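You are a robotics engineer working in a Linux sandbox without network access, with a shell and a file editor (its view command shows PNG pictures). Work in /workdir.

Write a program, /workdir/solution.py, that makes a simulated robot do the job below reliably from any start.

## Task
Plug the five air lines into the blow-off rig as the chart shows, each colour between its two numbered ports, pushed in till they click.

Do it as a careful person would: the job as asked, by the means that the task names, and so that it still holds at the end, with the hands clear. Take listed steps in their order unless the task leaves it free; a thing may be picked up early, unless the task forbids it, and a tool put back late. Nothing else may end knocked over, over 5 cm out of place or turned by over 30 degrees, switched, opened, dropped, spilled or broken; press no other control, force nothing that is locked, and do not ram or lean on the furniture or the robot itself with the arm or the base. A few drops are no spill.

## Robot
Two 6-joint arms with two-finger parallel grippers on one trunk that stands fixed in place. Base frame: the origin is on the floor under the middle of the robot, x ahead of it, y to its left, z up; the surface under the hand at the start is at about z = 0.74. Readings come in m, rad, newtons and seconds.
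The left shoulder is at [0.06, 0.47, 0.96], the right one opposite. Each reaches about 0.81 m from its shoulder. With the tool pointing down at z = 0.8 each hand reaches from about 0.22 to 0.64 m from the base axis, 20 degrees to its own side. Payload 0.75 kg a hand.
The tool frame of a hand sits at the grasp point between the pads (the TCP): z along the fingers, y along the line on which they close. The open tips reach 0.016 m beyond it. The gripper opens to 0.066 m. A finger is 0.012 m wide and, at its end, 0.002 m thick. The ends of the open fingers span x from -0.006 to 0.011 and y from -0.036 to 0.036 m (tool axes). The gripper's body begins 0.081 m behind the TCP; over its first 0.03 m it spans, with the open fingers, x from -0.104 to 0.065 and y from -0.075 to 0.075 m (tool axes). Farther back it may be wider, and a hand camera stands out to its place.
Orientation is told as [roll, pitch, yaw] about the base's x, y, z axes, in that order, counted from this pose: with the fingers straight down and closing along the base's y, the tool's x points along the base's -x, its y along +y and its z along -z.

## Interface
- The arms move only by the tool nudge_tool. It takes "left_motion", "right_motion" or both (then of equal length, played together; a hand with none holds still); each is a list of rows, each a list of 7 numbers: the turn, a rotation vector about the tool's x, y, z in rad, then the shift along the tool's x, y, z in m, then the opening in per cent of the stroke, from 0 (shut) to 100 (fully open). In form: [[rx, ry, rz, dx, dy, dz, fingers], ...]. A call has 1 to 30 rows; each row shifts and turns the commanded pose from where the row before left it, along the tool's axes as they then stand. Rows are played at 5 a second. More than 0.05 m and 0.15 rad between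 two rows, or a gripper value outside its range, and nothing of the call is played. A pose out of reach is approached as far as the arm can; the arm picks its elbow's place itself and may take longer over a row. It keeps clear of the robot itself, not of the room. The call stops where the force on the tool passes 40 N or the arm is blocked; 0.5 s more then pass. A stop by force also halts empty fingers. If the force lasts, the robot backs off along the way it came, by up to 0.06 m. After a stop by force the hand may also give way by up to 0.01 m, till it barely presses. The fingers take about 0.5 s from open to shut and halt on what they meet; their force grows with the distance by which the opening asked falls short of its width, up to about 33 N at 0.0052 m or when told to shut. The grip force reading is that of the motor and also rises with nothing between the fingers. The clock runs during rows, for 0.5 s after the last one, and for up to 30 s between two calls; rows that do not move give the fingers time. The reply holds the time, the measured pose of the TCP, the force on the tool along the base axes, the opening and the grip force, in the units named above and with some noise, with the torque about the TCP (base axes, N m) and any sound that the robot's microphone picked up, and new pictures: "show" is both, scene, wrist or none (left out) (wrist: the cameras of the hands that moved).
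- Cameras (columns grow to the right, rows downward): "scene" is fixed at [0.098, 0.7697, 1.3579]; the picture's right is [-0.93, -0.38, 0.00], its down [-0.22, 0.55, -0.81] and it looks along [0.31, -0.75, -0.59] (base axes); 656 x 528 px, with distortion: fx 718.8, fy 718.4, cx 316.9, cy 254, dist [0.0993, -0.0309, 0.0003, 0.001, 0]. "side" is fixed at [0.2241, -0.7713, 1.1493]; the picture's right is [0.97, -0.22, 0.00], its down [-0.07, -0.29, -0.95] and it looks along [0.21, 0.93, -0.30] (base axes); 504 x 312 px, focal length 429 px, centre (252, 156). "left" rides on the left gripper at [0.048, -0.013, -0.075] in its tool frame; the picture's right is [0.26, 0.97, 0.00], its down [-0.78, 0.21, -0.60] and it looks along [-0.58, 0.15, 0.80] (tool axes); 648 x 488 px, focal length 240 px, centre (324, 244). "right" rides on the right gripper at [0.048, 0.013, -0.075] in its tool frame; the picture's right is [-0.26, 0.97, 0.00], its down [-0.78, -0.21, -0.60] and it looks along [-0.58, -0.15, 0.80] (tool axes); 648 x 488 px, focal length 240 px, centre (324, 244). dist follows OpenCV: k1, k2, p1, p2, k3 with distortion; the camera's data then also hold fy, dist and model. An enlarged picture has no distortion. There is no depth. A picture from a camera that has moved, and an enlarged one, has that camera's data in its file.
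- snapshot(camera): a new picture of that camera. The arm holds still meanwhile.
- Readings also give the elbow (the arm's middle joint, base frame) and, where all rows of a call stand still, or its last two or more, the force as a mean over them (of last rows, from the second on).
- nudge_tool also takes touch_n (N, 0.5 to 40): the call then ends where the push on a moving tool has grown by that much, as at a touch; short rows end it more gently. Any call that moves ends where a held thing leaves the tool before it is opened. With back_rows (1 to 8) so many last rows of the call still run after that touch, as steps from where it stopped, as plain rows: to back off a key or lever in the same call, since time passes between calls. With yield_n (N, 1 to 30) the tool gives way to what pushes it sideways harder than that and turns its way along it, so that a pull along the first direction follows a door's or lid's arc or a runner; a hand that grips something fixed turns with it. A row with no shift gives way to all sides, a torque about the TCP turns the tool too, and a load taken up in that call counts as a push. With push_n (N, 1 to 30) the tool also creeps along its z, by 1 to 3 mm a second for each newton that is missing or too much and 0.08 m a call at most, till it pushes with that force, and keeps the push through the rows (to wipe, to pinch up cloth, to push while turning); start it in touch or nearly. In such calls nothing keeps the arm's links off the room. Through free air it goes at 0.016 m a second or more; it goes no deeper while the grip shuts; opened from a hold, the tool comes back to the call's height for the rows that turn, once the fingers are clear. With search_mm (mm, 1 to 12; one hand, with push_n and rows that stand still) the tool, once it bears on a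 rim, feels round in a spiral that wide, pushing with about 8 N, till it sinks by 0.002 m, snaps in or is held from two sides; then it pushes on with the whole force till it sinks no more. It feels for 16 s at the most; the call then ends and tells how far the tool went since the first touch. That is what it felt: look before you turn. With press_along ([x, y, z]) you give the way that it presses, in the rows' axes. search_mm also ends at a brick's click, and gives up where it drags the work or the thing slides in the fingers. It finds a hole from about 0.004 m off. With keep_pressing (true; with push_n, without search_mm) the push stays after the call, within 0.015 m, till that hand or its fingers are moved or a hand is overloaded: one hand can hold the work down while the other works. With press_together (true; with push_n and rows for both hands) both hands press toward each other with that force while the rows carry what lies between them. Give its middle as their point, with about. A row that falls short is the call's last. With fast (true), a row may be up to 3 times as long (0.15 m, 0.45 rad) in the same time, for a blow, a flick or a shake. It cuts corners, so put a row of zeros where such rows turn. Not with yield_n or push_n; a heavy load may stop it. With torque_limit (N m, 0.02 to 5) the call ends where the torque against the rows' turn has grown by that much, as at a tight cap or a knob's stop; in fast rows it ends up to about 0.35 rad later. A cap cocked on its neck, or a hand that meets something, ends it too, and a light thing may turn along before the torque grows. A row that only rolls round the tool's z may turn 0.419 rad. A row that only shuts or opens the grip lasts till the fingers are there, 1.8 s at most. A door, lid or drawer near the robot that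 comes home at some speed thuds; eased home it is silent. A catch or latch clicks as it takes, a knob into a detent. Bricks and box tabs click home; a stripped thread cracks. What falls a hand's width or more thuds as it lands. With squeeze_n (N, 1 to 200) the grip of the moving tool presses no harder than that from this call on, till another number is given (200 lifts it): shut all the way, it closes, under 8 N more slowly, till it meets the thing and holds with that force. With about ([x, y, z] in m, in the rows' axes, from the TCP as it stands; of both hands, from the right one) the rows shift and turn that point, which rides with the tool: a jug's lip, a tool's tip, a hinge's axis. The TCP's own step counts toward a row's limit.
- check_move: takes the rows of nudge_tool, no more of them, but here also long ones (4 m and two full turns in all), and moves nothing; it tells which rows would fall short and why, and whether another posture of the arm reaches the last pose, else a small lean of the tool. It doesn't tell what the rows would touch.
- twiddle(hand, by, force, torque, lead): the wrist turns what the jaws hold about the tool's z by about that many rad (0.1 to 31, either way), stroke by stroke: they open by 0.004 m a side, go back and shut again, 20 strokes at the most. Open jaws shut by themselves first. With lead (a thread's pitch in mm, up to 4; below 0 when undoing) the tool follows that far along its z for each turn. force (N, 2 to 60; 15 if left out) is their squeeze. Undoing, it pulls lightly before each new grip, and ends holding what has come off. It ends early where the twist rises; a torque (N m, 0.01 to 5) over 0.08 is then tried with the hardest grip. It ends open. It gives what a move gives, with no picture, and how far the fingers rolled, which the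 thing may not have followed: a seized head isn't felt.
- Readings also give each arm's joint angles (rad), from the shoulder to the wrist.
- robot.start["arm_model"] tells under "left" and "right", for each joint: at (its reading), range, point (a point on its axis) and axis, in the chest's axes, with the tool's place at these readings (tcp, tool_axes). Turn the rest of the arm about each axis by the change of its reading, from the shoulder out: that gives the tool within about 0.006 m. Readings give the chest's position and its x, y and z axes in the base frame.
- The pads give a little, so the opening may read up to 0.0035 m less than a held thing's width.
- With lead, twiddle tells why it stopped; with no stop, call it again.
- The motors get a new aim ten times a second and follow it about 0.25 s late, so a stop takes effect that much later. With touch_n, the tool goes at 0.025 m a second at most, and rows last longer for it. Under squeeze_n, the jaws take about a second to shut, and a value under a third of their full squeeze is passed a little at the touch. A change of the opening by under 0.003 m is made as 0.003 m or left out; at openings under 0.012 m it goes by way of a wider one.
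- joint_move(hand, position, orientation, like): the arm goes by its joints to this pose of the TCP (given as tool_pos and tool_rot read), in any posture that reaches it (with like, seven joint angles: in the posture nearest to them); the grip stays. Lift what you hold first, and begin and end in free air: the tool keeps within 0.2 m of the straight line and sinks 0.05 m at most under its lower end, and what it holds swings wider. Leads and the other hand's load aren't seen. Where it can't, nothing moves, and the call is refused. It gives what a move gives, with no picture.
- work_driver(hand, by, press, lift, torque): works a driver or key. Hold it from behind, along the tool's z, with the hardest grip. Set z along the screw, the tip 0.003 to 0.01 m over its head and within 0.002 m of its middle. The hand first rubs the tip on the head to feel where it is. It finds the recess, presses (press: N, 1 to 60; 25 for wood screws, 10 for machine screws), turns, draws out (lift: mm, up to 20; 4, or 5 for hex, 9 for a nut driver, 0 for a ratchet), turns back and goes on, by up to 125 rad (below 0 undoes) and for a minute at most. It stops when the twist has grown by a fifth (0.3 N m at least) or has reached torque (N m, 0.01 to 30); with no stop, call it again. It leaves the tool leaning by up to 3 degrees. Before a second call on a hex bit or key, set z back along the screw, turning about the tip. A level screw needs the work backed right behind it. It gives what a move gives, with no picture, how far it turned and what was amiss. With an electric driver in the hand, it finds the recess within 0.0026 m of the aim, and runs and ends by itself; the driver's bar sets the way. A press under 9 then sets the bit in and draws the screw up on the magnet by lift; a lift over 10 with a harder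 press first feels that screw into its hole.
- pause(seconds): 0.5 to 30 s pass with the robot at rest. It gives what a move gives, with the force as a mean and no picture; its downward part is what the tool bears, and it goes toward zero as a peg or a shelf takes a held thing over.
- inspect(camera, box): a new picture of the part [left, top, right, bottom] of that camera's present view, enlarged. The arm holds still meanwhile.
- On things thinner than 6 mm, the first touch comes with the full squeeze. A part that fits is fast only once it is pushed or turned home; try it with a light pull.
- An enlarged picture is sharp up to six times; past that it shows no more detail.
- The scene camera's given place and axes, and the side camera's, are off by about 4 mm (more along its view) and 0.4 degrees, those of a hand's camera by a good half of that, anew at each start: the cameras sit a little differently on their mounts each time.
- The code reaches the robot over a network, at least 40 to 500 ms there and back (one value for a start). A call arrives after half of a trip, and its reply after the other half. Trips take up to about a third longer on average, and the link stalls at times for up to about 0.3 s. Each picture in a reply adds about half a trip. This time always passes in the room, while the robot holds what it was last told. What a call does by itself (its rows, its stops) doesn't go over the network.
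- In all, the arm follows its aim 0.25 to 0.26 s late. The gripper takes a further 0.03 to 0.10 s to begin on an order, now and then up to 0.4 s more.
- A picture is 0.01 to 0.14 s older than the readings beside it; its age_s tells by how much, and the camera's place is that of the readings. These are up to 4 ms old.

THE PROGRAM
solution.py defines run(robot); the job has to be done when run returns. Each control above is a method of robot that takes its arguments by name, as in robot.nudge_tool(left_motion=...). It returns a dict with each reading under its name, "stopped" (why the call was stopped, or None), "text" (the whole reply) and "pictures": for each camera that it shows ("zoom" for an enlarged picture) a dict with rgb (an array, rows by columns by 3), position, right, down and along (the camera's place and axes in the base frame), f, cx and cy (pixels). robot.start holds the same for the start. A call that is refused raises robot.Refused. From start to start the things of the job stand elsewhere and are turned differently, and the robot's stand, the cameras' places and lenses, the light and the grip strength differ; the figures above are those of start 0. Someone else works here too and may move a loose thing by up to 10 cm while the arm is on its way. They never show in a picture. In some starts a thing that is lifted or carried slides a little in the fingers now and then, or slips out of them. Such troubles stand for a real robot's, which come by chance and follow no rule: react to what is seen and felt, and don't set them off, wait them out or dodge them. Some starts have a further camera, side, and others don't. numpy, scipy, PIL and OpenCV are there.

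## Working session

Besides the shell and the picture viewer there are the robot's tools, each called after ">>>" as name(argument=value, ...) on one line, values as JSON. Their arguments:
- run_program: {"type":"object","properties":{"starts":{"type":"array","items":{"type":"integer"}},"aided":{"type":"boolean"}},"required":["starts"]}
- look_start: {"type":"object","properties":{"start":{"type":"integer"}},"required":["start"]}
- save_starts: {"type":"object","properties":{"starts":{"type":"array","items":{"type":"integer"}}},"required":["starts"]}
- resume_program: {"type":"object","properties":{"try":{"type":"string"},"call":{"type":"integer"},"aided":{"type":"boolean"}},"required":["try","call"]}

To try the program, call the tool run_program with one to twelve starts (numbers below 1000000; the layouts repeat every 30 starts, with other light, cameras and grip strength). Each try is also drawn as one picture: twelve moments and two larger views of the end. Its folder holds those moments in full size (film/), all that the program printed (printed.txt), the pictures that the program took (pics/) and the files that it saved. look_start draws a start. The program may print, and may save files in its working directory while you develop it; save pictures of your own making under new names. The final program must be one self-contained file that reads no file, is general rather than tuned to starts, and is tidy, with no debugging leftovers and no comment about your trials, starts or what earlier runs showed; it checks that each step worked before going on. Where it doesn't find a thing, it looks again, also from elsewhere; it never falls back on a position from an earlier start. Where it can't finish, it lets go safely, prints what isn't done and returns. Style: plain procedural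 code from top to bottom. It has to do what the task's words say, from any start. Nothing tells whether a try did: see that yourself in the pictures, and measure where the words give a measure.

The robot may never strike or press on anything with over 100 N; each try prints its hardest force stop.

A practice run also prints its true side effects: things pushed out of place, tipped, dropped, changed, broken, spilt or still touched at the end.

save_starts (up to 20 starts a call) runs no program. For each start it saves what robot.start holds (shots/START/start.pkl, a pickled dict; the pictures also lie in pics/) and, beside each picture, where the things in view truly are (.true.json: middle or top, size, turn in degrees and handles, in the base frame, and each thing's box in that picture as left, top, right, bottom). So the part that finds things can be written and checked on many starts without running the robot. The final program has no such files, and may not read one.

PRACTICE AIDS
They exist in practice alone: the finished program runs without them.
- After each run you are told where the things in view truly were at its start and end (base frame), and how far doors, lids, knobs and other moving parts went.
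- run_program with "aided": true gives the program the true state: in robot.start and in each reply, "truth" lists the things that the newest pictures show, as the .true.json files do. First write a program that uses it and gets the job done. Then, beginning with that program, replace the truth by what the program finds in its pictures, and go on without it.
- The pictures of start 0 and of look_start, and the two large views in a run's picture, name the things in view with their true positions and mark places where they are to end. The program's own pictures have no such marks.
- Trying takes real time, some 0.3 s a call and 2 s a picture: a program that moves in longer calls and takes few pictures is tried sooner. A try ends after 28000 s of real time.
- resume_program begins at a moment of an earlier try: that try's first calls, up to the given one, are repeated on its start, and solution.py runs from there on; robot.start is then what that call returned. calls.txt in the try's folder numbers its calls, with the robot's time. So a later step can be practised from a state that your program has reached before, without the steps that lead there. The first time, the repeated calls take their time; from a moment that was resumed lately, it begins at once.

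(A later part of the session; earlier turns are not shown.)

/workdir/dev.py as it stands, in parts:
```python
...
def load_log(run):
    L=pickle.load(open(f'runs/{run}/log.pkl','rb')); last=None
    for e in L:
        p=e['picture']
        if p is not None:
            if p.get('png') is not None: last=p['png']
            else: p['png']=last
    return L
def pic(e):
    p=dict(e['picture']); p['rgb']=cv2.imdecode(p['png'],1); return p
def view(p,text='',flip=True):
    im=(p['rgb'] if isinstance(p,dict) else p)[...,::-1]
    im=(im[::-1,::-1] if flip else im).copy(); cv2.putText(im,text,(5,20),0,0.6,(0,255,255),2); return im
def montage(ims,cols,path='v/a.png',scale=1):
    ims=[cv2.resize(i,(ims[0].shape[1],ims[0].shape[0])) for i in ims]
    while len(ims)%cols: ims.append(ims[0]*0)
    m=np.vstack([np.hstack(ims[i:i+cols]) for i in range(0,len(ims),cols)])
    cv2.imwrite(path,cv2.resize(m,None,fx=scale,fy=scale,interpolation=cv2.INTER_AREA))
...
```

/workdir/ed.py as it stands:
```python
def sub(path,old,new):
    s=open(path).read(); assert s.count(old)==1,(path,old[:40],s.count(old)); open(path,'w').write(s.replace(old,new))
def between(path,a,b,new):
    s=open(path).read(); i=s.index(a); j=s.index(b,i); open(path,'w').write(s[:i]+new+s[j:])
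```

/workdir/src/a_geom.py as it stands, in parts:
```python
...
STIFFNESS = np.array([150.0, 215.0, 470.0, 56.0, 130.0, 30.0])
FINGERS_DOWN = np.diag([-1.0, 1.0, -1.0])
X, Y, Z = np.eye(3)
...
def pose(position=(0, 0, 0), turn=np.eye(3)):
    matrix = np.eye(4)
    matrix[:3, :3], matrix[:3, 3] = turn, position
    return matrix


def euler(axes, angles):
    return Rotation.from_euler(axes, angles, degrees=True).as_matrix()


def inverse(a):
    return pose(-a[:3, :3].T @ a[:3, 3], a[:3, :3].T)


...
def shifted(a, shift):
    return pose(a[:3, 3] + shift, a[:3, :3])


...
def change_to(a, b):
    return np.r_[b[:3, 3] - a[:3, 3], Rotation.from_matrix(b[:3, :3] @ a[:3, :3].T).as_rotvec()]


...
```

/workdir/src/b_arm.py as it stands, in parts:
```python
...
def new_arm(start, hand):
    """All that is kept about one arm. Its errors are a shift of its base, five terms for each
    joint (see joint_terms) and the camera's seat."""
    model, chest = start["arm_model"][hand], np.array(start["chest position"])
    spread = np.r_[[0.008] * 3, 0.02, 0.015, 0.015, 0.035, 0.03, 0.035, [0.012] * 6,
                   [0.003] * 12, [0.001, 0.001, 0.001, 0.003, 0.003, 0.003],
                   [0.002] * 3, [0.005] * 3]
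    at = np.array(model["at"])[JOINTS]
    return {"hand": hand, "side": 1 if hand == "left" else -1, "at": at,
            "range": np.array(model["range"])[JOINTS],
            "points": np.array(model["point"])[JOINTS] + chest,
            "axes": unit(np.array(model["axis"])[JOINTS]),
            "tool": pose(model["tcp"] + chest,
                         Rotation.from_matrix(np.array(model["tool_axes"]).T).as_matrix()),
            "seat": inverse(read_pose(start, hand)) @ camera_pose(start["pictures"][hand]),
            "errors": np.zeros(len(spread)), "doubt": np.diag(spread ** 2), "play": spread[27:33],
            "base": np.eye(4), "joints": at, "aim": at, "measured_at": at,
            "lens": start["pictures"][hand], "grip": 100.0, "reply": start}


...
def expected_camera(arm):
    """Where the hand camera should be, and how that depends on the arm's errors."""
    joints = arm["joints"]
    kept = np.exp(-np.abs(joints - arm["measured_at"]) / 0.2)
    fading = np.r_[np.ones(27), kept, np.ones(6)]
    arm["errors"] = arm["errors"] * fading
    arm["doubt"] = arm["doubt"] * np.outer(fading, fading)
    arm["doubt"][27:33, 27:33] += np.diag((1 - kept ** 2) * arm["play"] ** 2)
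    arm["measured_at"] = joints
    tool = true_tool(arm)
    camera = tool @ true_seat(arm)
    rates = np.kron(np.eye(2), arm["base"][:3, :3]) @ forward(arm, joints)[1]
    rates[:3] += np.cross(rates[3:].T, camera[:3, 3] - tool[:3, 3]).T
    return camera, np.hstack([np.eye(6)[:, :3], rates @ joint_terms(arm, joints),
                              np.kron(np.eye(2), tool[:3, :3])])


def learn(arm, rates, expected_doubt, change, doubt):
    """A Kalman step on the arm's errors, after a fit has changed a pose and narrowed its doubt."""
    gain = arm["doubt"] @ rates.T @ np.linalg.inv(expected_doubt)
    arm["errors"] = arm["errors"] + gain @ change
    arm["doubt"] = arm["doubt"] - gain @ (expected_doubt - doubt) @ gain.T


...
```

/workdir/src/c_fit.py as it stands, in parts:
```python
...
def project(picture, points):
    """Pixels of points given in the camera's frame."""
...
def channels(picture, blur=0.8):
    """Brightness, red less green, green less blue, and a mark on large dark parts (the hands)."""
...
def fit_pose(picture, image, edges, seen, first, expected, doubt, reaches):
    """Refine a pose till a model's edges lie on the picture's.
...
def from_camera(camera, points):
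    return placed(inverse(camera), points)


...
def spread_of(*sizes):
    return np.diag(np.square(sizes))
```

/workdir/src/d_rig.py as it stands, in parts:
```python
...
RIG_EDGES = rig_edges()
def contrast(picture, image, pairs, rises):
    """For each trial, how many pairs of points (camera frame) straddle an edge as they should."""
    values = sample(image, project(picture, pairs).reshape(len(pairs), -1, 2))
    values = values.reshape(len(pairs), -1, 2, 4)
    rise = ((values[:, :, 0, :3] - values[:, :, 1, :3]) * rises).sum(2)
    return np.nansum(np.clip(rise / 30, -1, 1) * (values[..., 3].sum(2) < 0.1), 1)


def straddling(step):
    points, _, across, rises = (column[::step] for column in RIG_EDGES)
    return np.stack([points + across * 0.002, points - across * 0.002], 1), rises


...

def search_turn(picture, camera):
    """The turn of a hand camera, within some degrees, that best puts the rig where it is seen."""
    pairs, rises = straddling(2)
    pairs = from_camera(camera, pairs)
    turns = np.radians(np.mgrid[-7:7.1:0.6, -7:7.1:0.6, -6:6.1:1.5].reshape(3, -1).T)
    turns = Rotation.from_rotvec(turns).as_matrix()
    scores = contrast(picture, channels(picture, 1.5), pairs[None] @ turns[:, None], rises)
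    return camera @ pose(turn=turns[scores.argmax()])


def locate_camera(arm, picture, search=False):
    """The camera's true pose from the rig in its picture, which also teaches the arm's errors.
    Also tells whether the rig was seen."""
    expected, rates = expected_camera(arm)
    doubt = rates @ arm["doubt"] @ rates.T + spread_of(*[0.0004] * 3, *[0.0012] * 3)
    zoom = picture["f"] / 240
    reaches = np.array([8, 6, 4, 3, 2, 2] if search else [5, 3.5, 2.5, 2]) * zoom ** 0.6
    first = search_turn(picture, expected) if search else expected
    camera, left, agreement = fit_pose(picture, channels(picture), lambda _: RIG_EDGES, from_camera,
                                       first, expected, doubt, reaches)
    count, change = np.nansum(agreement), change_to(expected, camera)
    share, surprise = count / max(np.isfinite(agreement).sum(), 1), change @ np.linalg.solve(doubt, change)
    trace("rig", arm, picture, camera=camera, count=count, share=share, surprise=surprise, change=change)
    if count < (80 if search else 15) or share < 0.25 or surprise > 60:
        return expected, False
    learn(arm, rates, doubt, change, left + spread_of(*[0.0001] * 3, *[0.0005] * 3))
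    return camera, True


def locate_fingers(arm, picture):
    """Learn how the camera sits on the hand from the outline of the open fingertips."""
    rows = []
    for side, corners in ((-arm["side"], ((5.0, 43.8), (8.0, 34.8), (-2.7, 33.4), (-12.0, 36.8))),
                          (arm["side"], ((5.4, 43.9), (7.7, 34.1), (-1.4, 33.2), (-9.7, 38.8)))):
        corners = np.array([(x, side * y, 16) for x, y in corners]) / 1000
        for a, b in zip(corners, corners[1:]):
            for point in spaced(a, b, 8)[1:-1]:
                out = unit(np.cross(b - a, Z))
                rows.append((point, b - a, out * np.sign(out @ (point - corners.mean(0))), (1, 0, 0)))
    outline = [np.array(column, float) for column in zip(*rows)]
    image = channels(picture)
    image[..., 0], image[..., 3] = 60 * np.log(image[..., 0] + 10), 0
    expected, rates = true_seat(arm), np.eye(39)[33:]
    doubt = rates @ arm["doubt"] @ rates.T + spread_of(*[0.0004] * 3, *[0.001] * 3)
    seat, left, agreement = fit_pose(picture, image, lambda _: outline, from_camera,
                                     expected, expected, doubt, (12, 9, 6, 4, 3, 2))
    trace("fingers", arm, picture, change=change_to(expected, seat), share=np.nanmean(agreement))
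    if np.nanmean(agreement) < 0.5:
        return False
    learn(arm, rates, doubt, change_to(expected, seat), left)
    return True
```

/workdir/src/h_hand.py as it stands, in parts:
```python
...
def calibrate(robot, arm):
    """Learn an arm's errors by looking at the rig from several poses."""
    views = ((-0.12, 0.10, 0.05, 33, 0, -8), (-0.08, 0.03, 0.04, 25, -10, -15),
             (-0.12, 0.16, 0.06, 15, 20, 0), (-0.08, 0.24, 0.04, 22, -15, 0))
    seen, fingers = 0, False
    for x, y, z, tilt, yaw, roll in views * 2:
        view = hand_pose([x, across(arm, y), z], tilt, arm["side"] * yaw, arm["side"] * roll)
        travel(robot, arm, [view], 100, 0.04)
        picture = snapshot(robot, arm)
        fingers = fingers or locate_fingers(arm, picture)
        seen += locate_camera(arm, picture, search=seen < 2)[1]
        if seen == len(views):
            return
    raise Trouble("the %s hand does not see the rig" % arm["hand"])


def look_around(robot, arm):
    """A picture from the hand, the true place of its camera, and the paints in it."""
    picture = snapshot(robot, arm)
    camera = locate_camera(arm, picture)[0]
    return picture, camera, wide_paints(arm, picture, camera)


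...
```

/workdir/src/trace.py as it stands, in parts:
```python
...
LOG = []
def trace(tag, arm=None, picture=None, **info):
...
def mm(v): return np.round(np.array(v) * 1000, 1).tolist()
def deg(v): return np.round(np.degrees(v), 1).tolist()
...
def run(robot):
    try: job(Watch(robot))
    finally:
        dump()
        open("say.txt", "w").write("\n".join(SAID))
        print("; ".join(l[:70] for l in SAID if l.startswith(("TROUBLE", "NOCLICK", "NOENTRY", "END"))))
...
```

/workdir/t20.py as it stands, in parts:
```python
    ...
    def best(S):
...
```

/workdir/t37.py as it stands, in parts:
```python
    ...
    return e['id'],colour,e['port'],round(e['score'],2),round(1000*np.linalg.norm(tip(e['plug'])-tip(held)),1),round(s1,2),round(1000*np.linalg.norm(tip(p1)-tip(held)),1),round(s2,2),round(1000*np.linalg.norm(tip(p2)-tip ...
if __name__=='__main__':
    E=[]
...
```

View /workdir/v/a.png

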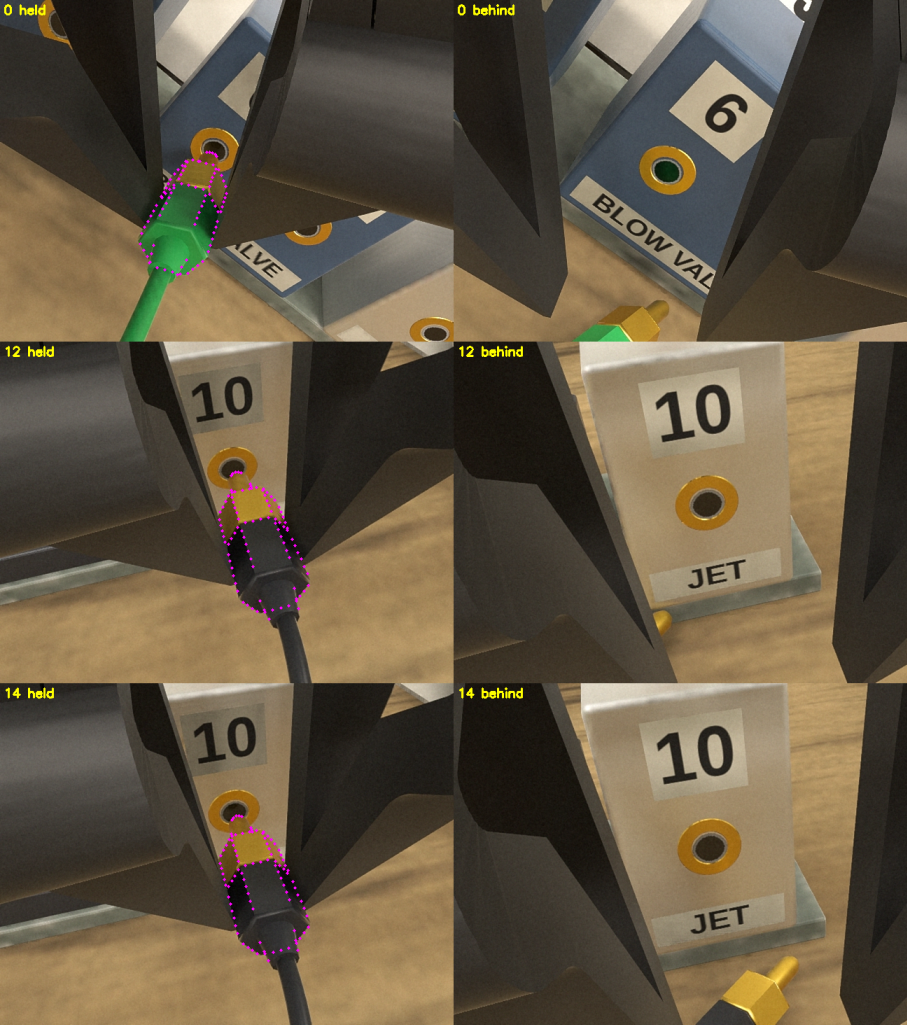

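View /workdir/v/b.png

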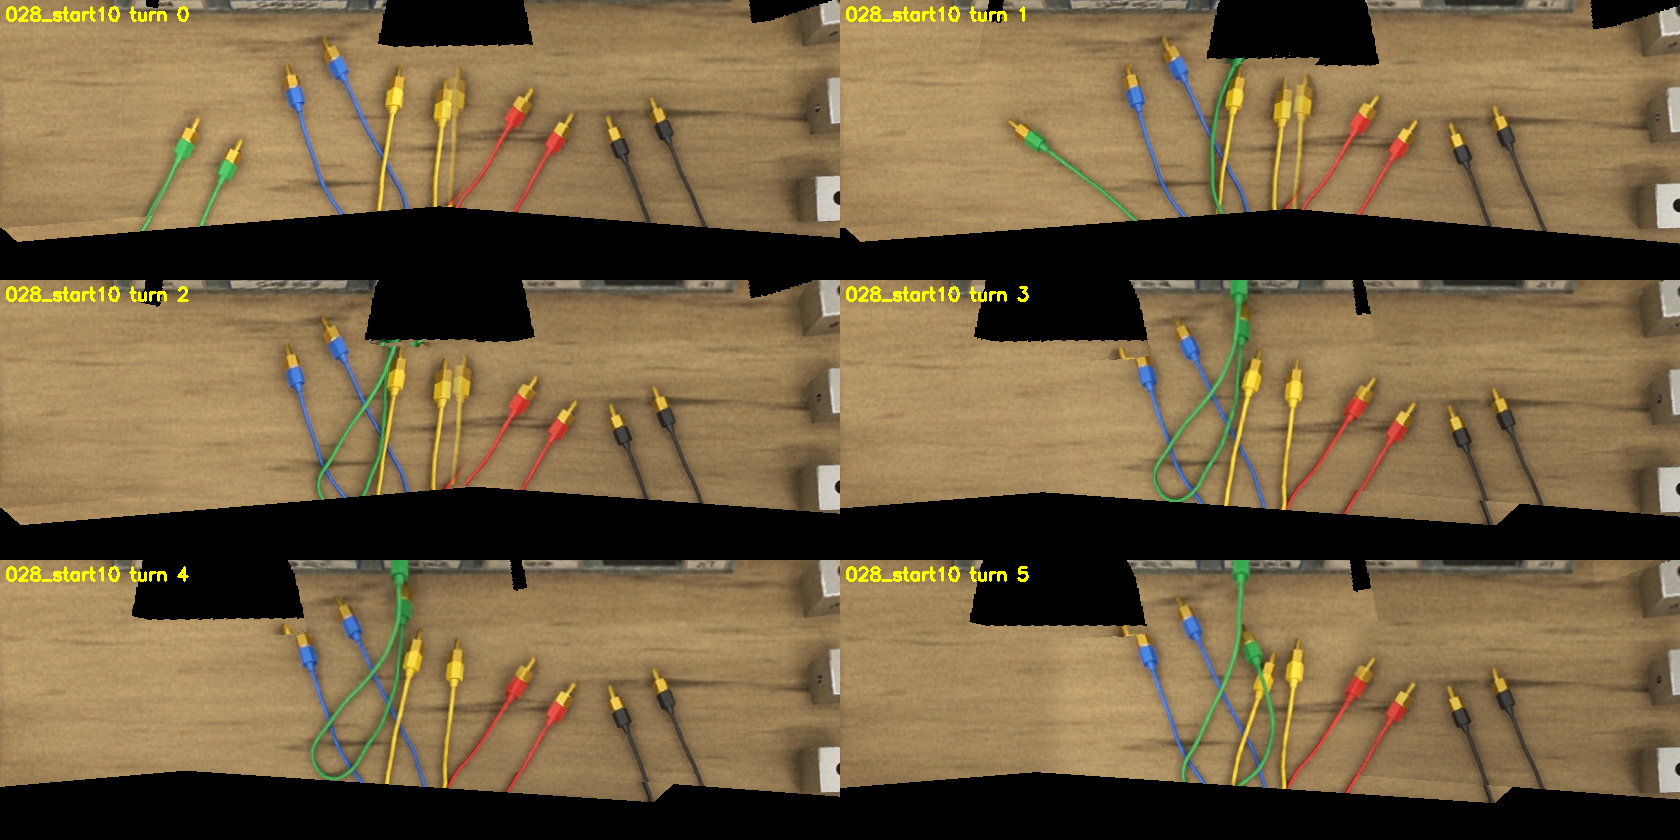

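```bash
cd /workdir && cat > t42.py <<'E'
from dev import *
import sys
L=load_log(sys.argv[1]); hand=sys.argv[2]; n=0
for i,e in enumerate(L):
    if e['tag']=='fingers' and e['arm']['hand']==hand: print(i,'fingers',mm(e['change'][:3]),deg(e['change'][3:]),round(e['share'],2))
    if e['tag']=='rig' and e['arm']['hand']==hand:
        n+=1
        if int(sys.argv[3])<=n<=int(sys.argv[4]): print(i,'f%d'%e['picture']['f'],mm(e['camera'][:3,3]),'count %d share %.2f surp %.1f'%(e['count'],e['share'],e['surprise']),mm(e['change'][:3]),deg(e['change'][3:]))
    if e['tag']=='say' and e['text'].startswith('== ') and int(sys.argv[3])<=n<=int(sys.argv[4]): print(e['text'][:40])
E
python3 t42.py 028_start10 right 0 32; python3 t42.py 028_start10 left 0 10
```

```text
15 fingers [-1.3, 1.3, -2.4] [0.1, -0.1, -0.2] 0.68
16 f240 [-202.5, -10.1, 88.8] count 209 share 0.68 surp 9.3 [-1.8, 0.1, -3.7] [-3.7, -2.7, 8.0]
18 f240 [-156.5, 45.7, 91.2] count 182 share 0.89 surp 23.5 [-2.9, 5.6, -0.9] [-0.8, 0.8, 0.4]
20 f240 [-177.3, -41.3, 119.2] count 20 share 0.11 surp 0.8 [-0.4, -0.0, -0.2] [0.0, 0.1, 0.3]
22 f240 [-154.3, -160.3, 93.4] count 103 share 0.81 surp 5.5 [-0.7, 3.1, 0.8] [0.1, 0.4, -0.3]
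24 f240 [-202.3, -8.5, 92.2] count 226 share 0.73 surp 4.2 [-0.1, 1.0, -0.7] [-0.2, 0.0, -0.2]
32 f240 [-214.4, -214.5, 265.5] count 14 share 0.12 surp 1.1 [-0.3, -0.7, 0.1] [-0.3, 0.2, -0.3]
== 0 green 6 left plug 25 0 [-151.5, 190
117 f240 [-214.5, -213.6, 265.2] count 47 share 0.36 surp 3.3 [-0.5, 0.2, -0.1] [-0.1, 0.6, -0.6]
121 f240 [-189.3, 22.9, 182.0] count 29 share 0.11 surp 2.2 [-0.9, -0.8, -0.3] [-0.3, 0.2, 0.2]
124 f240 [-189.9, -113.3, 172.8] count 56 share 0.37 surp 7.0 [-1.4, -0.3, -0.1] [-0.1, 0.6, -0.2]
== 1 green 6 left plug 25 0 [-115.6, 225
242 f240 [-210.4, -212.1, 266.6] count 47 share 0.38 surp 2.0 [-0.1, -0.5, -0.1] [-0.2, 0.3, 0.0]
246 f240 [-190.8, 26.0, 180.3] count 92 share 0.36 surp 6.9 [-1.7, -0.4, -1.0] [-0.2, 0.6, 0.2]
249 f240 [-188.7, -112.2, 169.2] count 62 share 0.39 surp 1.4 [-0.2, -0.5, 0.3] [-0.0, 0.1, -0.1]
== 2 green 2 right lay 30 11 [-37.3, 13.
256 f240 [-151.9, 28.6, 75.0] count 153 share 0.75 surp 11.4 [-1.5, 1.9, -0.5] [0.0, 0.4, -0.0]
280 f240 [-215.3, 24.3, 254.0] count 120 share 0.37 surp 8.7 [-1.6, 0.2, -0.4] [0.0, 0.6, 0.3]
283 f240 [-212.9, -214.8, 269.6] count 50 share 0.38 surp 2.3 [-0.1, -0.1, -0.0] [-0.1, 0.1, 0.3]
297 f240 [-187.0, 24.1, 189.7] count 98 share 0.37 surp 1.6 [0.1, -0.6, -0.1] [-0.1, 0.1, -0.1]
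300 f240 [-188.0, -115.6, 175.3] count 57 share 0.41 surp 1.0 [-0.0, -0.4, 0.1] [-0.0, 0.1, -0.1]
== 3 green 2 right lay 40 0 [-33.5, 18.6
307 f240 [-155.7, 41.6, 66.6] count 220 share 0.71 surp 14.4 [-0.2, 0.9, -1.3] [-0.3, 0.5, -0.3]
332 f240 [-215.3, 24.9, 256.5] count 110 share 0.34 surp 4.7 [-0.9, 0.4, 0.0] [0.1, 0.2, 0.3]
335 f240 [-213.3, -213.9, 268.8] count 54 share 0.39 surp 1.7 [0.0, 0.0, 0.1] [-0.1, 0.0, 0.3]
349 f240 [-188.0, 24.5, 187.8] count 94 share 0.37 surp 1.6 [0.1, -0.5, -0.0] [-0.1, 0.1, -0.2]
352 f240 [-188.7, -114.2, 177.9] count 64 share 0.40 surp 1.3 [-0.1, -0.6, -0.0] [-0.1, 0.1, -0.1]
== 4 green 2 right lay 40 0 [-31.3, 18.3
359 f240 [-151.5, 37.9, 66.9] count 243 share 0.74 surp 11.0 [0.2, 0.9, -0.4] [-0.2, 0.3, -0.3]
383 f240 [-215.6, 27.3, 255.6] count 119 share 0.36 surp 4.0 [-0.7, 0.4, -0.3] [0.1, 0.2, 0.3]
386 f240 [-216.0, -214.8, 268.9] count 46 share 0.38 surp 1.4 [-0.1, 0.3, 0.2] [0.0, -0.0, 0.2]
== 5 blue 1 left plug 25 0 [-78.0, 128.5
471 f240 [-215.9, -214.8, 268.7] count 17 share 0.12 surp 0.1 [0.1, 0.1, -0.1] [0.0, -0.0, -0.0]
475 f240 [-188.2, 22.6, 186.2] count 96 share 0.37 surp 1.7 [0.2, -0.6, 0.1] [-0.1, 0.0, -0.1]
478 f240 [-187.9, -115.5, 174.9] count 55 share 0.39 surp 0.9 [-0.3, -0.4, -0.0] [-0.1, 0.1, -0.1]
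== 6 blue 3 left plug 30 0 [-45.8, 73.8,
564 f240 [-212.1, -214.9, 268.4] count 49 share 0.36 surp 3.3 [0.7, -0.5, 0.6] [-0.1, -0.2, 0.0]
568 f240 [-187.5, 24.5, 186.7] count 89 share 0.35 surp 1.1 [-0.1, -0.1, 0.1] [-0.0, 0.1, -0.2]
571 f240 [-187.6, -112.8, 173.8] count 57 share 0.40 surp 0.9 [-0.5, -0.0, -0.1] [-0.0, 0.1, -0.0]
== 7 yellow 5 right plug 25 0 [-93.5, -2
578 f240 [-204.2, -4.3, 86.1] count 192 share 0.84 surp 23.0 [-1.4, 3.1, -0.0] [0.4, -0.0, 0.4]
5 fingers [0.3, -1.1, -5.1] [-0.0, -0.1, 0.0] 0.76
6 f240 [-215.9, 176.1, 96.4] count 323 share 0.94 surp 3.5 [-11.2, -1.7, -0.1] [-2.1, -0.6, -2.1]
8 f240 [-155.8, 128.8, 93.1] count 243 share 0.93 surp 0.3 [0.4, 0.9, -0.7] [0.1, 0.0, 0.1]
10 f240 [-178.8, 209.9, 123.6] count 118 share 0.87 surp 2.1 [0.8, 0.4, 0.5] [-0.0, -0.2, 0.2]
12 f240 [-159.0, 330.8, 94.4] count 63 share 0.77 surp 0.6 [-1.0, -0.2, -0.4] [0.2, 0.1, -0.2]
27 f240 [-217.4, 142.6, 279.1] count 238 share 0.82 surp 1.5 [0.7, 0.1, 0.4] [-0.1, -0.2, 0.3]
30 f240 [-217.6, 379.1, 270.3] count 24 share 0.84 surp 1.4 [0.2, 0.2, 0.2] [-0.0, -0.2, 0.3]
== 0 green 6 left plug 25 0 [-151.5, 190
38 f240 [-258.2, 228.9, 84.4] count 277 share 0.92 surp 1.0 [0.2, -0.8, -0.2] [-0.0, -0.0, -0.1]
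57 f583 [-127.4, 55.2, 68.4] count 68 share 0.60 surp 0.6 [-0.3, 0.4, 0.1] [0.1, 0.1, -0.1]
62 f575 [-115.9, 54.9, 64.5] count 64 share 0.70 surp 0.4 [-0.0, 0.2, 0.2] [-0.0, 0.0, -0.0]
67 f585 [-110.5, 55.3, 64.6] count 60 share 0.59 surp 0.3 [-0.1, 0.0, -0.1] [0.0, 0.1, -0.0]
```

```bash
cd /workdir && cat > t43.py <<'E'
from dev import *
import sys
L=load_log('028_start10'); ims=[]
def overlay(p,cam,text):
    im=p['rgb'].copy()
    for u in project(p,from_camera(cam,RIG_EDGES[0])):
        if abs(u).max()<2000: cv2.circle(im,(int(u[0]),int(u[1])),1,(255,0,255),-1)
    return view(im,text)
for i in (16,18,20,22,32,280):
    e=L[i]; p=pic(e); ims.append(overlay(p,e['camera'],str(i)))
    img=channels(p); best=[]
    for dy in np.arange(-0.03,0.031,0.006):
        first=search_turn(p,shifted(e['camera'],dy*Y))
        cam,left,ag=fit_pose(p,img,lambda _:RIG_EDGES,from_camera,first,first,spread_of(*[0.02]*3,*[0.1]*3),[8,6,4,3,2,2,2])
        best.append((np.nansum(ag),np.nanmean(ag),cam,left))
    c,s,cam,left=max(best,key=lambda b:b[0])
    print(i,int(c),round(s,2),mm(change_to(e['camera'],cam)[:3]),deg(change_to(e['camera'],cam)[3:]),mm(np.sqrt(np.diag(left))[:3]),[int(b[0]) for b in best])
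montage(ims,3)
E
python3 t43.py
```

```text
16 296 0.93 [0.7, 7.4, 0.3] [-1.0, 0.1, -1.7] [0.4, 0.2, 0.9] [137, 139, 139, 159, 201, 210, 296, 296, 206, 206, 206]
18 195 0.95 [0.6, 2.3, 1.0] [-0.3, 0.4, -0.6] [0.4, 0.3, 0.7] [132, 195, 195, 194, 195, 195, 194, 195, 194, 195, 119]
20 169 0.83 [-2.1, 5.5, 1.2] [-0.1, 1.3, -0.7] [0.6, 0.4, 0.8] [127, 140, 160, 168, 168, 168, 168, 169, 168, 160, 119]
22 108 0.84 [-0.8, 1.4, 1.2] [-0.3, 0.2, -0.4] [0.7, 0.4, 0.9] [19, 108, 107, 108, 107, 108, 108, 107, 108, 75, 45]
32 100 0.74 [-6.3, 0.9, 3.4] [1.6, 0.7, 1.1] [1.9, 4.5, 1.6] [100, 100, 99, 99, 99, 99, 99, 99, 99, 99, 99]
280 255 0.76 [0.7, 4.0, 0.2] [0.9, 0.1, 0.8] [1.1, 0.8, 1.0] [226, 255, 255, 255, 255, 255, 255, 255, 254, 223, 224]
```

View /workdir/v/a.png

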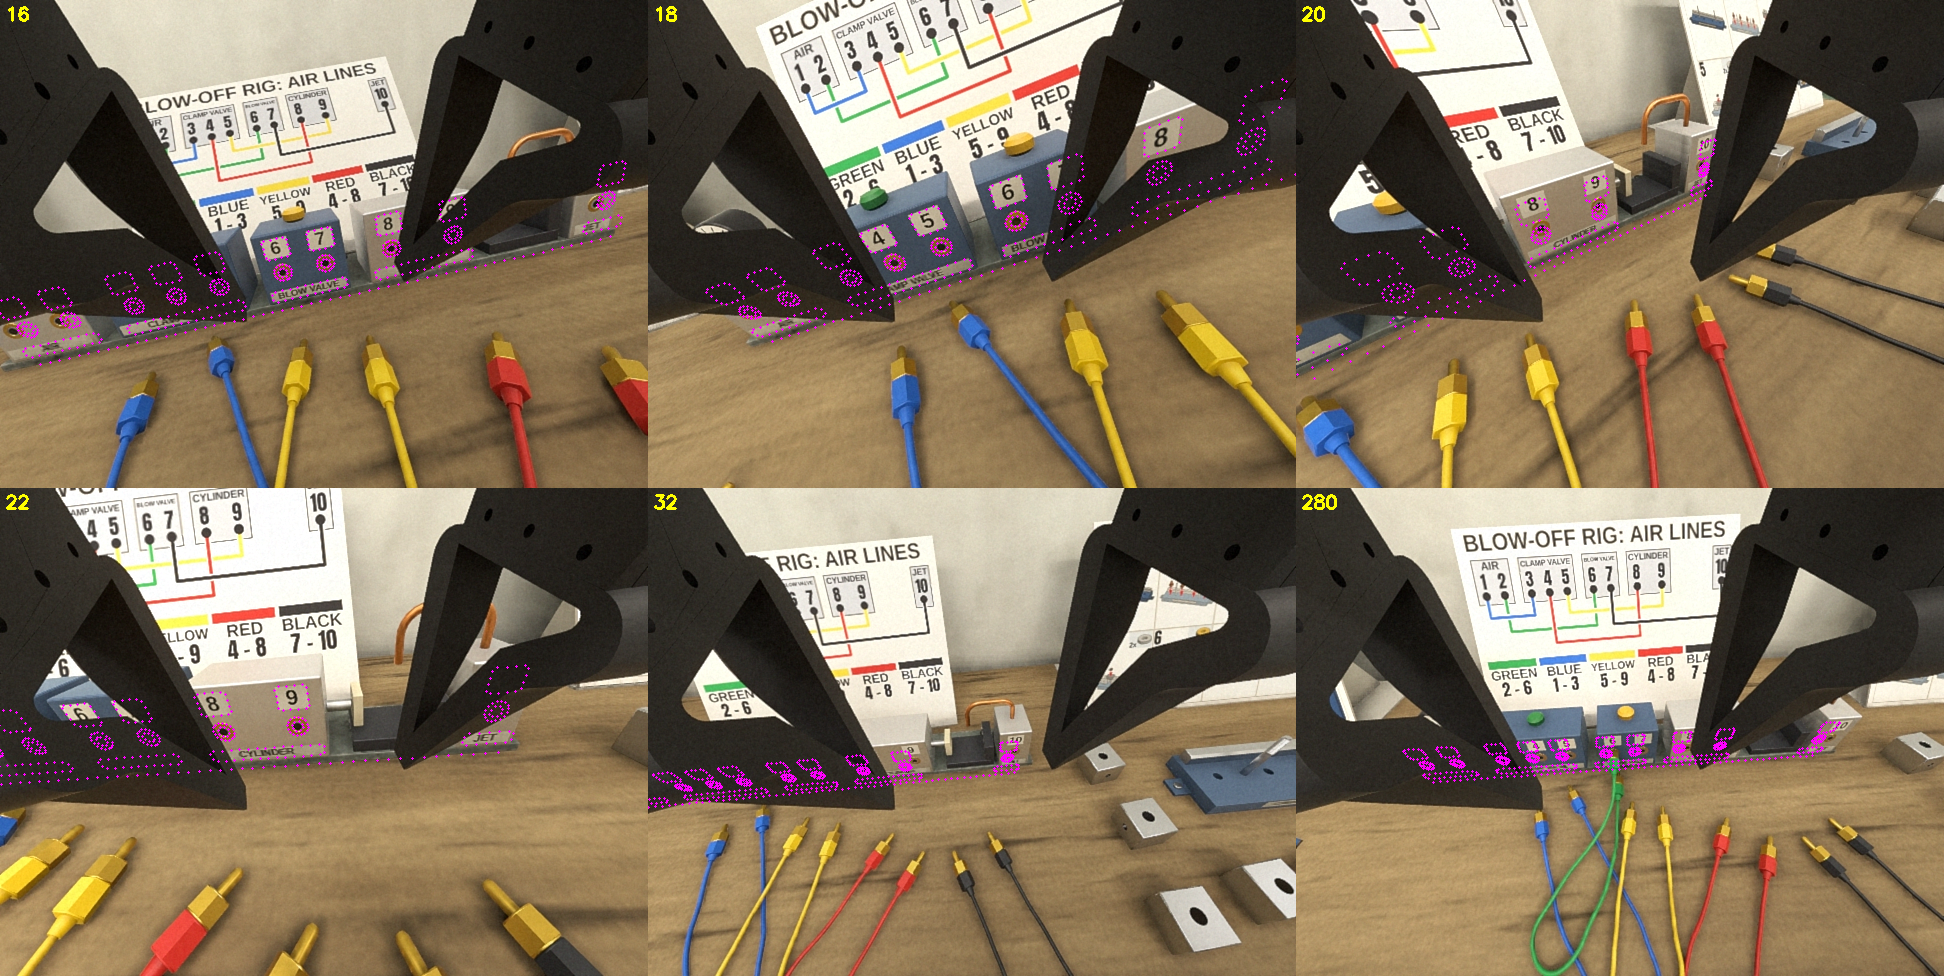

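```bash
cd /workdir && cat ed.py && cat > p1.py <<'E'
from ed import *
between('src/d_rig.py','def search_turn(','def locate_fingers(','''def search_turn(picture, camera):
    """The turn of a hand camera, within some degrees, that best puts the rig where it is seen."""
    pairs, rises = straddling(2)
    pairs = from_camera(camera, pairs)
    turns = np.radians(np.mgrid[-9:9.1:0.6, -9:9.1:0.6, -9:9.1:1.5].reshape(3, -1).T)
    turns = Rotation.from_rotvec(turns).as_matrix()
    scores = contrast(picture, channels(picture, 1.5), pairs[None] @ turns[:, None], rises)
    return camera @ pose(turn=turns[scores.argmax()])


def fit_rig(picture, image, first, expected, doubt, reaches):
    """Fit a camera to the rig. Gives the number and the share of the edge points that agree, the
    camera's pose and the doubt that is left."""
    camera, left, agreement = fit_pose(picture, image, lambda _: RIG_EDGES, from_camera,
                                       first, expected, doubt, reaches)
    count = np.nansum(agreement)
    return count, count / max(np.isfinite(agreement).sum(), 1), camera, left


def free_fit(picture, image, first):
    """Fit a camera to the rig by a whole picture alone. A camera that is swung round the nearest
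    ports sees them much the same, so such swings are tried as long as they help."""
    def fit(camera):
        return fit_rig(picture, image, camera, camera, spread_of(*[0.02] * 3, *[0.1] * 3), (8, 6, 4, 3, 2, 2))

    best = fit(first)
    for _ in range(4):
        pivot = pose(best[2][1, 3] * Y)
        swings = [pivot @ pose(turn=euler("yz", angles)) @ inverse(pivot)
                  for angles in ((0, 2), (0, -2), (0, 5), (0, -5), (3, 0), (-3, 0))]
        other = max((fit(swing @ best[2]) for swing in swings), key=lambda one: one[0])
        if other[0] < best[0] + 3:
            break
        best = other
    return best


def locate_camera(arm, picture, first=None):
    """The camera's true pose from the rig in its picture, which also teaches the arm's errors.
    Also gives the number of edge points that agree, or 0 if the rig was not seen."""
    expected, rates = expected_camera(arm)
    doubt = rates @ arm["doubt"] @ rates.T + spread_of(*[0.0004] * 3, *[0.0012] * 3)
    reaches = np.array([5, 3.5, 2.5, 2]) * (picture["f"] / 240) ** 0.6
    count, share, camera, left = fit_rig(picture, channels(picture), expected if first is None else first,
                                         expected, doubt, reaches)
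    change = change_to(expected, camera)
    surprise = change @ np.linalg.solve(doubt, change)
    trace("rig", arm, picture, camera=camera, count=count, share=share, surprise=surprise, change=change)
    if count < 15 or share < 0.25 or surprise > 60:
        return expected, 0
    learn(arm, rates, doubt, change, left + spread_of(*[0.0001] * 3, *[0.0005] * 3))
    return camera, count


def locate_afresh(arm, picture, search=False):
    """As locate_camera, for a whole picture. Where a free fit is plainly better than one that trusts
    the arm's errors as learnt, these are doubted again."""
    image, (expected, rates) = channels(picture), expected_camera(arm)
    doubt = rates @ arm["doubt"] @ rates.T + spread_of(*[0.0004] * 3, *[0.0012] * 3)
    trusting, share, first, _ = fit_rig(picture, image, expected, expected, doubt, (5, 3.5, 2.5, 2))
    if search or share < 0.65:
        count, share, camera, _ = free_fit(picture, image, search_turn(picture, expected) if search else expected)
        trace("free", arm, count=count, share=share, trusting=trusting, change=change_to(expected, camera))
        if count > max(1.2 * trusting, 80) and share > 0.55:
            arm["doubt"], first = arm["doubt"] + (not search) * 0.25 * np.diag(ERROR_SPREAD ** 2), camera
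        elif search and (trusting < 80 or share < 0.55):
            return expected, 0
    return locate_camera(arm, picture, first)


''')
sub('src/b_arm.py','''    spread = np.r_[[0.008] * 3, 0.02, 0.015, 0.015, 0.035, 0.03, 0.035, [0.012] * 6,
                   [0.003] * 12, [0.001, 0.001, 0.001, 0.003, 0.003, 0.003],
                   [0.002] * 3, [0.005] * 3]
''','')
sub('src/b_arm.py','''    """All that is kept about one arm. Its errors are a shift of its base, five terms for each
    joint (see joint_terms) and the camera's seat."""''','''    """All that is kept about one arm."""''')
sub('src/b_arm.py','''"errors": np.zeros(len(spread)), "doubt": np.diag(spread ** 2), "play": spread[27:33],''','''"errors": np.zeros(len(ERROR_SPREAD)), "doubt": np.diag(ERROR_SPREAD ** 2),''')
sub('src/b_arm.py','''arm["play"] ** 2''','''ERROR_SPREAD[27:33] ** 2''')
sub('src/a_geom.py','''FINGERS_DOWN = np''','''# How large an arm's errors may be: the shift of its base, the five terms of each joint (see
# joint_terms), and the shift and turn of the camera's seat.
ERROR_SPREAD = np.r_[[0.008] * 3, 0.02, 0.015, 0.015, 0.035, 0.03, 0.035, [0.012] * 6, [0.003] * 12,
                     [0.001] * 3, [0.003] * 3, [0.002] * 3, [0.005] * 3]
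FINGERS_DOWN = np''')
sub('src/h_hand.py','''seen += locate_camera(arm, picture, search=seen < 2)[1]''','''seen += locate_afresh(arm, picture, search=seen < 2)[1] > 0''')
sub('src/h_hand.py','''    camera = locate_camera(arm, picture)[0]
    return picture, camera, wide''','''    camera = locate_afresh(arm, picture)[0]
    return picture, camera, wide''')
E
python3 p1.py && ./build.sh && cat > t44.py <<'E'
from dev import *
import sys, time
from multiprocessing import Pool
def one(run):
    cv2.setNumThreads(1)
    L=load_log(run); out=[]
    for hand in('left','right'):
        es=[e for e in L if e['tag'] in('rig','fingers') and e['arm']['hand']==hand]
        arm=copy.deepcopy(es[0]['arm']); arm['reply']={'text':''}; seen=0; rows=[]; S.LOG.clear(); t0=time.time(); first=[]; redo=[]
        arm['errors']*=0; arm['doubt']=np.diag(ERROR_SPREAD**2)
        for n,e in enumerate(es):
            arm['joints']=e['arm']['joints']; p=pic(e)
            if e['tag']=='fingers': locate_fingers(arm,p); continue
            S.LOG.clear()
            if p['f']<241: ok=locate_afresh(arm,p,search=seen<2)[1]>0
            else: ok=locate_camera(arm,p)[1]>0
            seen+=ok
            r=[x for x in S.LOG if x['tag']=='rig']; fr=[x for x in S.LOG if x['tag']=='free']
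            if fr and seen>2 and fr[0]['count']>max(1.2*fr[0]['trusting'],80) and fr[0]['share']>0.55: redo.append((n,int(fr[0]['trusting']),int(fr[0]['count'])))
            if not r: first.append('none'); continue
            r=r[0]
            if len(first)<4: first.append('%d/%.2f/%.0f(%d)'%(r['count'],r['share'],r['surprise'],e['count']))
            rows.append((p['f']<241,r['share'],r['surprise'],ok,np.linalg.norm(change_to(e['camera'],r['camera'])[:3])*1000,e['share'],len(fr)))
        rows=np.array(rows,float); w=rows[rows[:,0]==1]; z=rows[rows[:,0]==0]
        out.append('%s %s %s wide n%d sh %s (was %.2f) free %d; zoom n%d sh %.2f (was %.2f) fail %d; surp95 %.0f diff %.1f redo %s'%(run[4:],hand[0],' '.join(first),len(w),np.round(np.percentile(w[:,1],[5,50]),2),np.median(w[:,5]),w[:,6].sum(),len(z),np.median(z[:,1]),np.median(z[:,5]),(rows[:,3]==0).sum(),np.percentile(rows[:,2],95),np.median(rows[:,4]),redo))
    return out
if __name__=='__main__':
    for o in Pool(4).imap(one,sys.argv[1:]): print('\n'.join(o))
E
nproc; time OMP_NUM_THREADS=1 OPENBLAS_NUM_THREADS=1 python3 t44.py $(cd runs; ls -d 028* 024*)
```

```text
def sub(path,old,new):
    s=open(path).read(); assert s.count(old)==1,(path,old[:40],s.count(old)); open(path,'w').write(s.replace(old,new))
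def between(path,a,b,new):
    s=open(path).read(); i=s.index(a); j=s.index(b,i); open(path,'w').write(s[:i]+new+s[j:])
2
start15 l 173/0.92/2(172) 121/0.82/2(121) 251/0.90/1(251) 177/0.88/1(178) wide n48 sh [0.54 0.65] (was 0.65) free 26; zoom n45 sh 0.56 (was 0.56) fail 0; surp95 2 diff 0.0 redo []
start15 r 185/0.86/2(184) 263/0.83/1(263) 84/0.76/0(84) 25/0.77/1(24) wide n53 sh [0.51 0.69] (was 0.69) free 24; zoom n5 sh 0.51 (was 0.52) fail 1; surp95 3 diff 0.0 redo []
start18 l 294/0.94/2(220) 237/0.88/1(174) 109/0.88/1(99) 49/0.88/0(49) wide n24 sh [0.13 0.71] (was 0.63) free 12; zoom n21 sh 0.56 (was 0.47) fail 5; surp95 2 diff 4.9 redo []
start18 r 311/0.95/5(311) 211/0.91/3(211) 169/0.85/1(169) 109/0.79/1(109) wide n28 sh [0.57 0.69] (was 0.67) free 14; zoom n34 sh 0.54 (was 0.55) fail 3; surp95 3 diff 0.3 redo [(5, 21, 125), (6, 22, 145), (10, 48, 241), (11, 32, 122)]
start21 l 287/0.95/5(233) 188/0.92/1(188) 191/0.87/1(191) 137/0.85/0(137) wide n38 sh [0.18 0.71] (was 0.71) free 15; zoom n35 sh 0.57 (was 0.57) fail 3; surp95 4 diff 0.4 redo [(21, 23, 97), (49, 29, 92)]
start21 r 287/0.93/2(286) 269/0.85/0(269) 89/0.83/1(89) 52/0.81/0(52) wide n32 sh [0.13 0.59] (was 0.55) free 27; zoom n35 sh 0.55 (was 0.55) fail 6; surp95 3 diff 0.2 redo [(15, 34, 109), (19, 36, 200)]
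start24 l 268/0.87/7(192) 226/0.82/1(176) 138/0.77/1(21) 80/0.71/0(79) wide n32 sh [0.24 0.6 ] (was 0.44) free 22; zoom n30 sh 0.57 (was 0.54) fail 2; surp95 7 diff 3.5 redo []
start24 r 287/0.93/1(287) 248/0.90/1(248) 138/0.83/1(139) 49/0.82/1(49) wide n29 sh [0.57 0.72] (was 0.69) free 12; zoom n24 sh 0.56 (was 0.56) fail 3; surp95 3 diff 0.2 redo [(5, 20, 93), (6, 18, 104), (9, 28, 186)]
start5 l 209/0.95/1(209) 153/0.84/2(153) 263/0.89/1(263) 185/0.86/1(184) wide n28 sh [0.57 0.71] (was 0.71) free 10; zoom n37 sh 0.52 (was 0.52) fail 0; surp95 2 diff 0.0 redo []
start5 r 193/0.95/1(193) 289/0.89/0(288) 97/0.87/1(97) 41/0.87/0(41) wide n12 sh [0.59 0.76] (was 0.76) free 4; zoom n0 sh nan (was nan) fail 0; surp95 11 diff 0.1 redo []
start6 l 259/0.90/1(259) 166/0.81/2(166) 104/0.74/1(104) 68/0.61/1(68) wide n35 sh [0.14 0.61] (was 0.61) free 24; zoom n30 sh 0.49 (was 0.49) fail 7; surp95 1 diff 0.0 redo []
start6 r 271/0.85/2(271) 200/0.74/3(200) 114/0.66/1(115) 52/0.74/1(52) wide n41 sh [0.1 0.6] (was 0.57) free 32; zoom n26 sh 0.52 (was 0.52) fail 14; surp95 3 diff 0.5 redo [(5, 17, 88), (6, 15, 121), (8, 31, 162), (9, 23, 109), (10, 19, 134), (20, 15, 140)]
start1 l 245/0.90/3(244) 192/0.85/1(192) 216/0.80/1(216) 118/0.80/1(118) wide n39 sh [0.17 0.63] (was 0.63) free 27; zoom n31 sh 0.57 (was 0.57) fail 3; surp95 2 diff 0.0 redo []
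start1 r 215/0.91/2(215) 246/0.83/0(246) 76/0.83/0(76) 53/0.81/1(53) wide n45 sh [0.48 0.68] (was 0.68) free 22; zoom n19 sh 0.58 (was 0.58) fail 1; surp95 4 diff 0.0 redo []
start10 l 324/0.95/4(323) 244/0.93/0(243) 118/0.87/2(118) 63/0.77/1(63) wide n48 sh [0.12 0.67] (was 0.67) free 23; zoom n31 sh 0.54 (was 0.54) fail 14; surp95 2 diff 0.0 redo []
start10 r 296/0.93/9(209) 195/0.94/1(182) 168/0.83/0(20) 108/0.84/1(103) wide n76 sh [0.57 0.71] (was 0.35) free 32; zoom n54 sh 0.47 (was 0.32) fail 16; surp95 3 diff 3.7 redo [(115, 38, 88)]
start12 l 283/0.94/3(283) 197/0.86/4(196) 184/0.75/1(184) 136/0.86/1(136) wide n30 sh [0.55 0.72] (was 0.71) free 12; zoom n31 sh 0.52 (was 0.52) fail 1; surp95 2 diff 0.2 redo [(21, 30, 136), (23, 17, 104)]
start12 r 266/0.91/3(265) 252/0.79/0(251) 67/0.72/1(67) 50/0.76/1(50) wide n23 sh [0.11 0.53] (was 0.51) free 20; zoom n19 sh 0.40 (was 0.50) fail 13; surp95 4 diff 1.9 redo [(5, 17, 86), (14, 66, 176)]
start19 l 211/0.80/2(211) 119/0.69/2(119) 222/0.78/1(222) 168/0.83/0(168) wide n34 sh [0.49 0.59] (was 0.59) free 24; zoom n45 sh 0.52 (was 0.52) fail 0; surp95 1 diff 0.0 redo []
start19 r 196/0.90/4(196) 241/0.87/1(241) 82/0.80/1(82) 41/0.85/0(41) wide n16 sh [0.03 0.22] (was 0.22) free 12; zoom n5 sh 0.59 (was 0.59) fail 12; surp95 1 diff 0.1 redo []
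start25 l 258/0.90/4(257) 236/0.88/4(236) 115/0.79/1(115) 50/0.83/0(50) wide n25 sh [0.11 0.72] (was 0.71) free 11; zoom n21 sh 0.57 (was 0.57) fail 5; surp95 4 diff 0.0 redo []
start25 r 251/0.87/2(194) 181/0.89/3(149) 141/0.69/4(11) 96/0.74/1(91) wide n29 sh [0.46 0.54] (was 0.31) free 21; zoom n31 sh 0.51 (was 0.51) fail 2; surp95 7 diff 2.2 redo []
start4 l 290/0.96/3(290) 211/0.92/3(211) 241/0.86/1(240) 127/0.86/0(127) wide n38 sh [0.53 0.74] (was 0.73) free 14; zoom n32 sh 0.50 (was 0.57) fail 8; surp95 2 diff 0.0 redo [(60, 38, 149)]
start4 r 285/0.94/4(285) 311/0.88/1(311) 89/0.87/1(89) 58/0.81/1(58) wide n30 sh [0.59 0.68] (was 0.67) free 19; zoom n19 sh 0.46 (was 0.56) fail 9; surp95 4 diff 1.1 redo [(6, 64, 111), (8, 90, 111), (9, 33, 193), (20, 16, 101), (28, 38, 86), (29, 50, 90), (35, 33, 85), (36, 35, 103)]
start7 l 212/0.83/2(213) 169/0.83/1(169) 164/0.72/1(164) 142/0.82/0(142) wide n55 sh [0.36 0.52] (was 0.52) free 48; zoom n32 sh 0.56 (was 0.56) fail 4; surp95 1 diff 0.0 redo []
start7 r 191/0.82/1(192) 277/0.88/1(276) 80/0.87/1(80) 56/0.84/0(56) wide n31 sh [0.07 0.54] (was 0.53) free 26; zoom n19 sh 0.53 (was 0.52) fail 11; surp95 13 diff 0.1 redo []
start9 l 316/0.96/4(316) 208/0.93/3(208) 115/0.81/2(115) 88/0.69/3(88) wide n23 sh [0.2  0.76] (was 0.75) free 9; zoom n25 sh 0.51 (was 0.51) fail 8; surp95 3 diff 0.0 redo []
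start9 r 282/0.94/7(282) 238/0.87/2(238) 130/0.78/1(130) 55/0.83/0(55) wide n25 sh [0.57 0.74] (was 0.67) free 9; zoom n29 sh 0.54 (was 0.54) fail 1; surp95 4 diff 0.1 redo [(5, 15, 82), (10, 35, 194)]
numpy/_core/fromnumeric.py:3860: RuntimeWarning: Mean of empty slice.
  return _methods._mean(a, axis=axis, dtype=dtype,
numpy/_core/_methods.py:144: RuntimeWarning: invalid value encountered in scalar divide
  ret = ret.dtype.type(ret / rcount)

real	2m3.272s
user	3m38.533s
sys	0m18.787s
```

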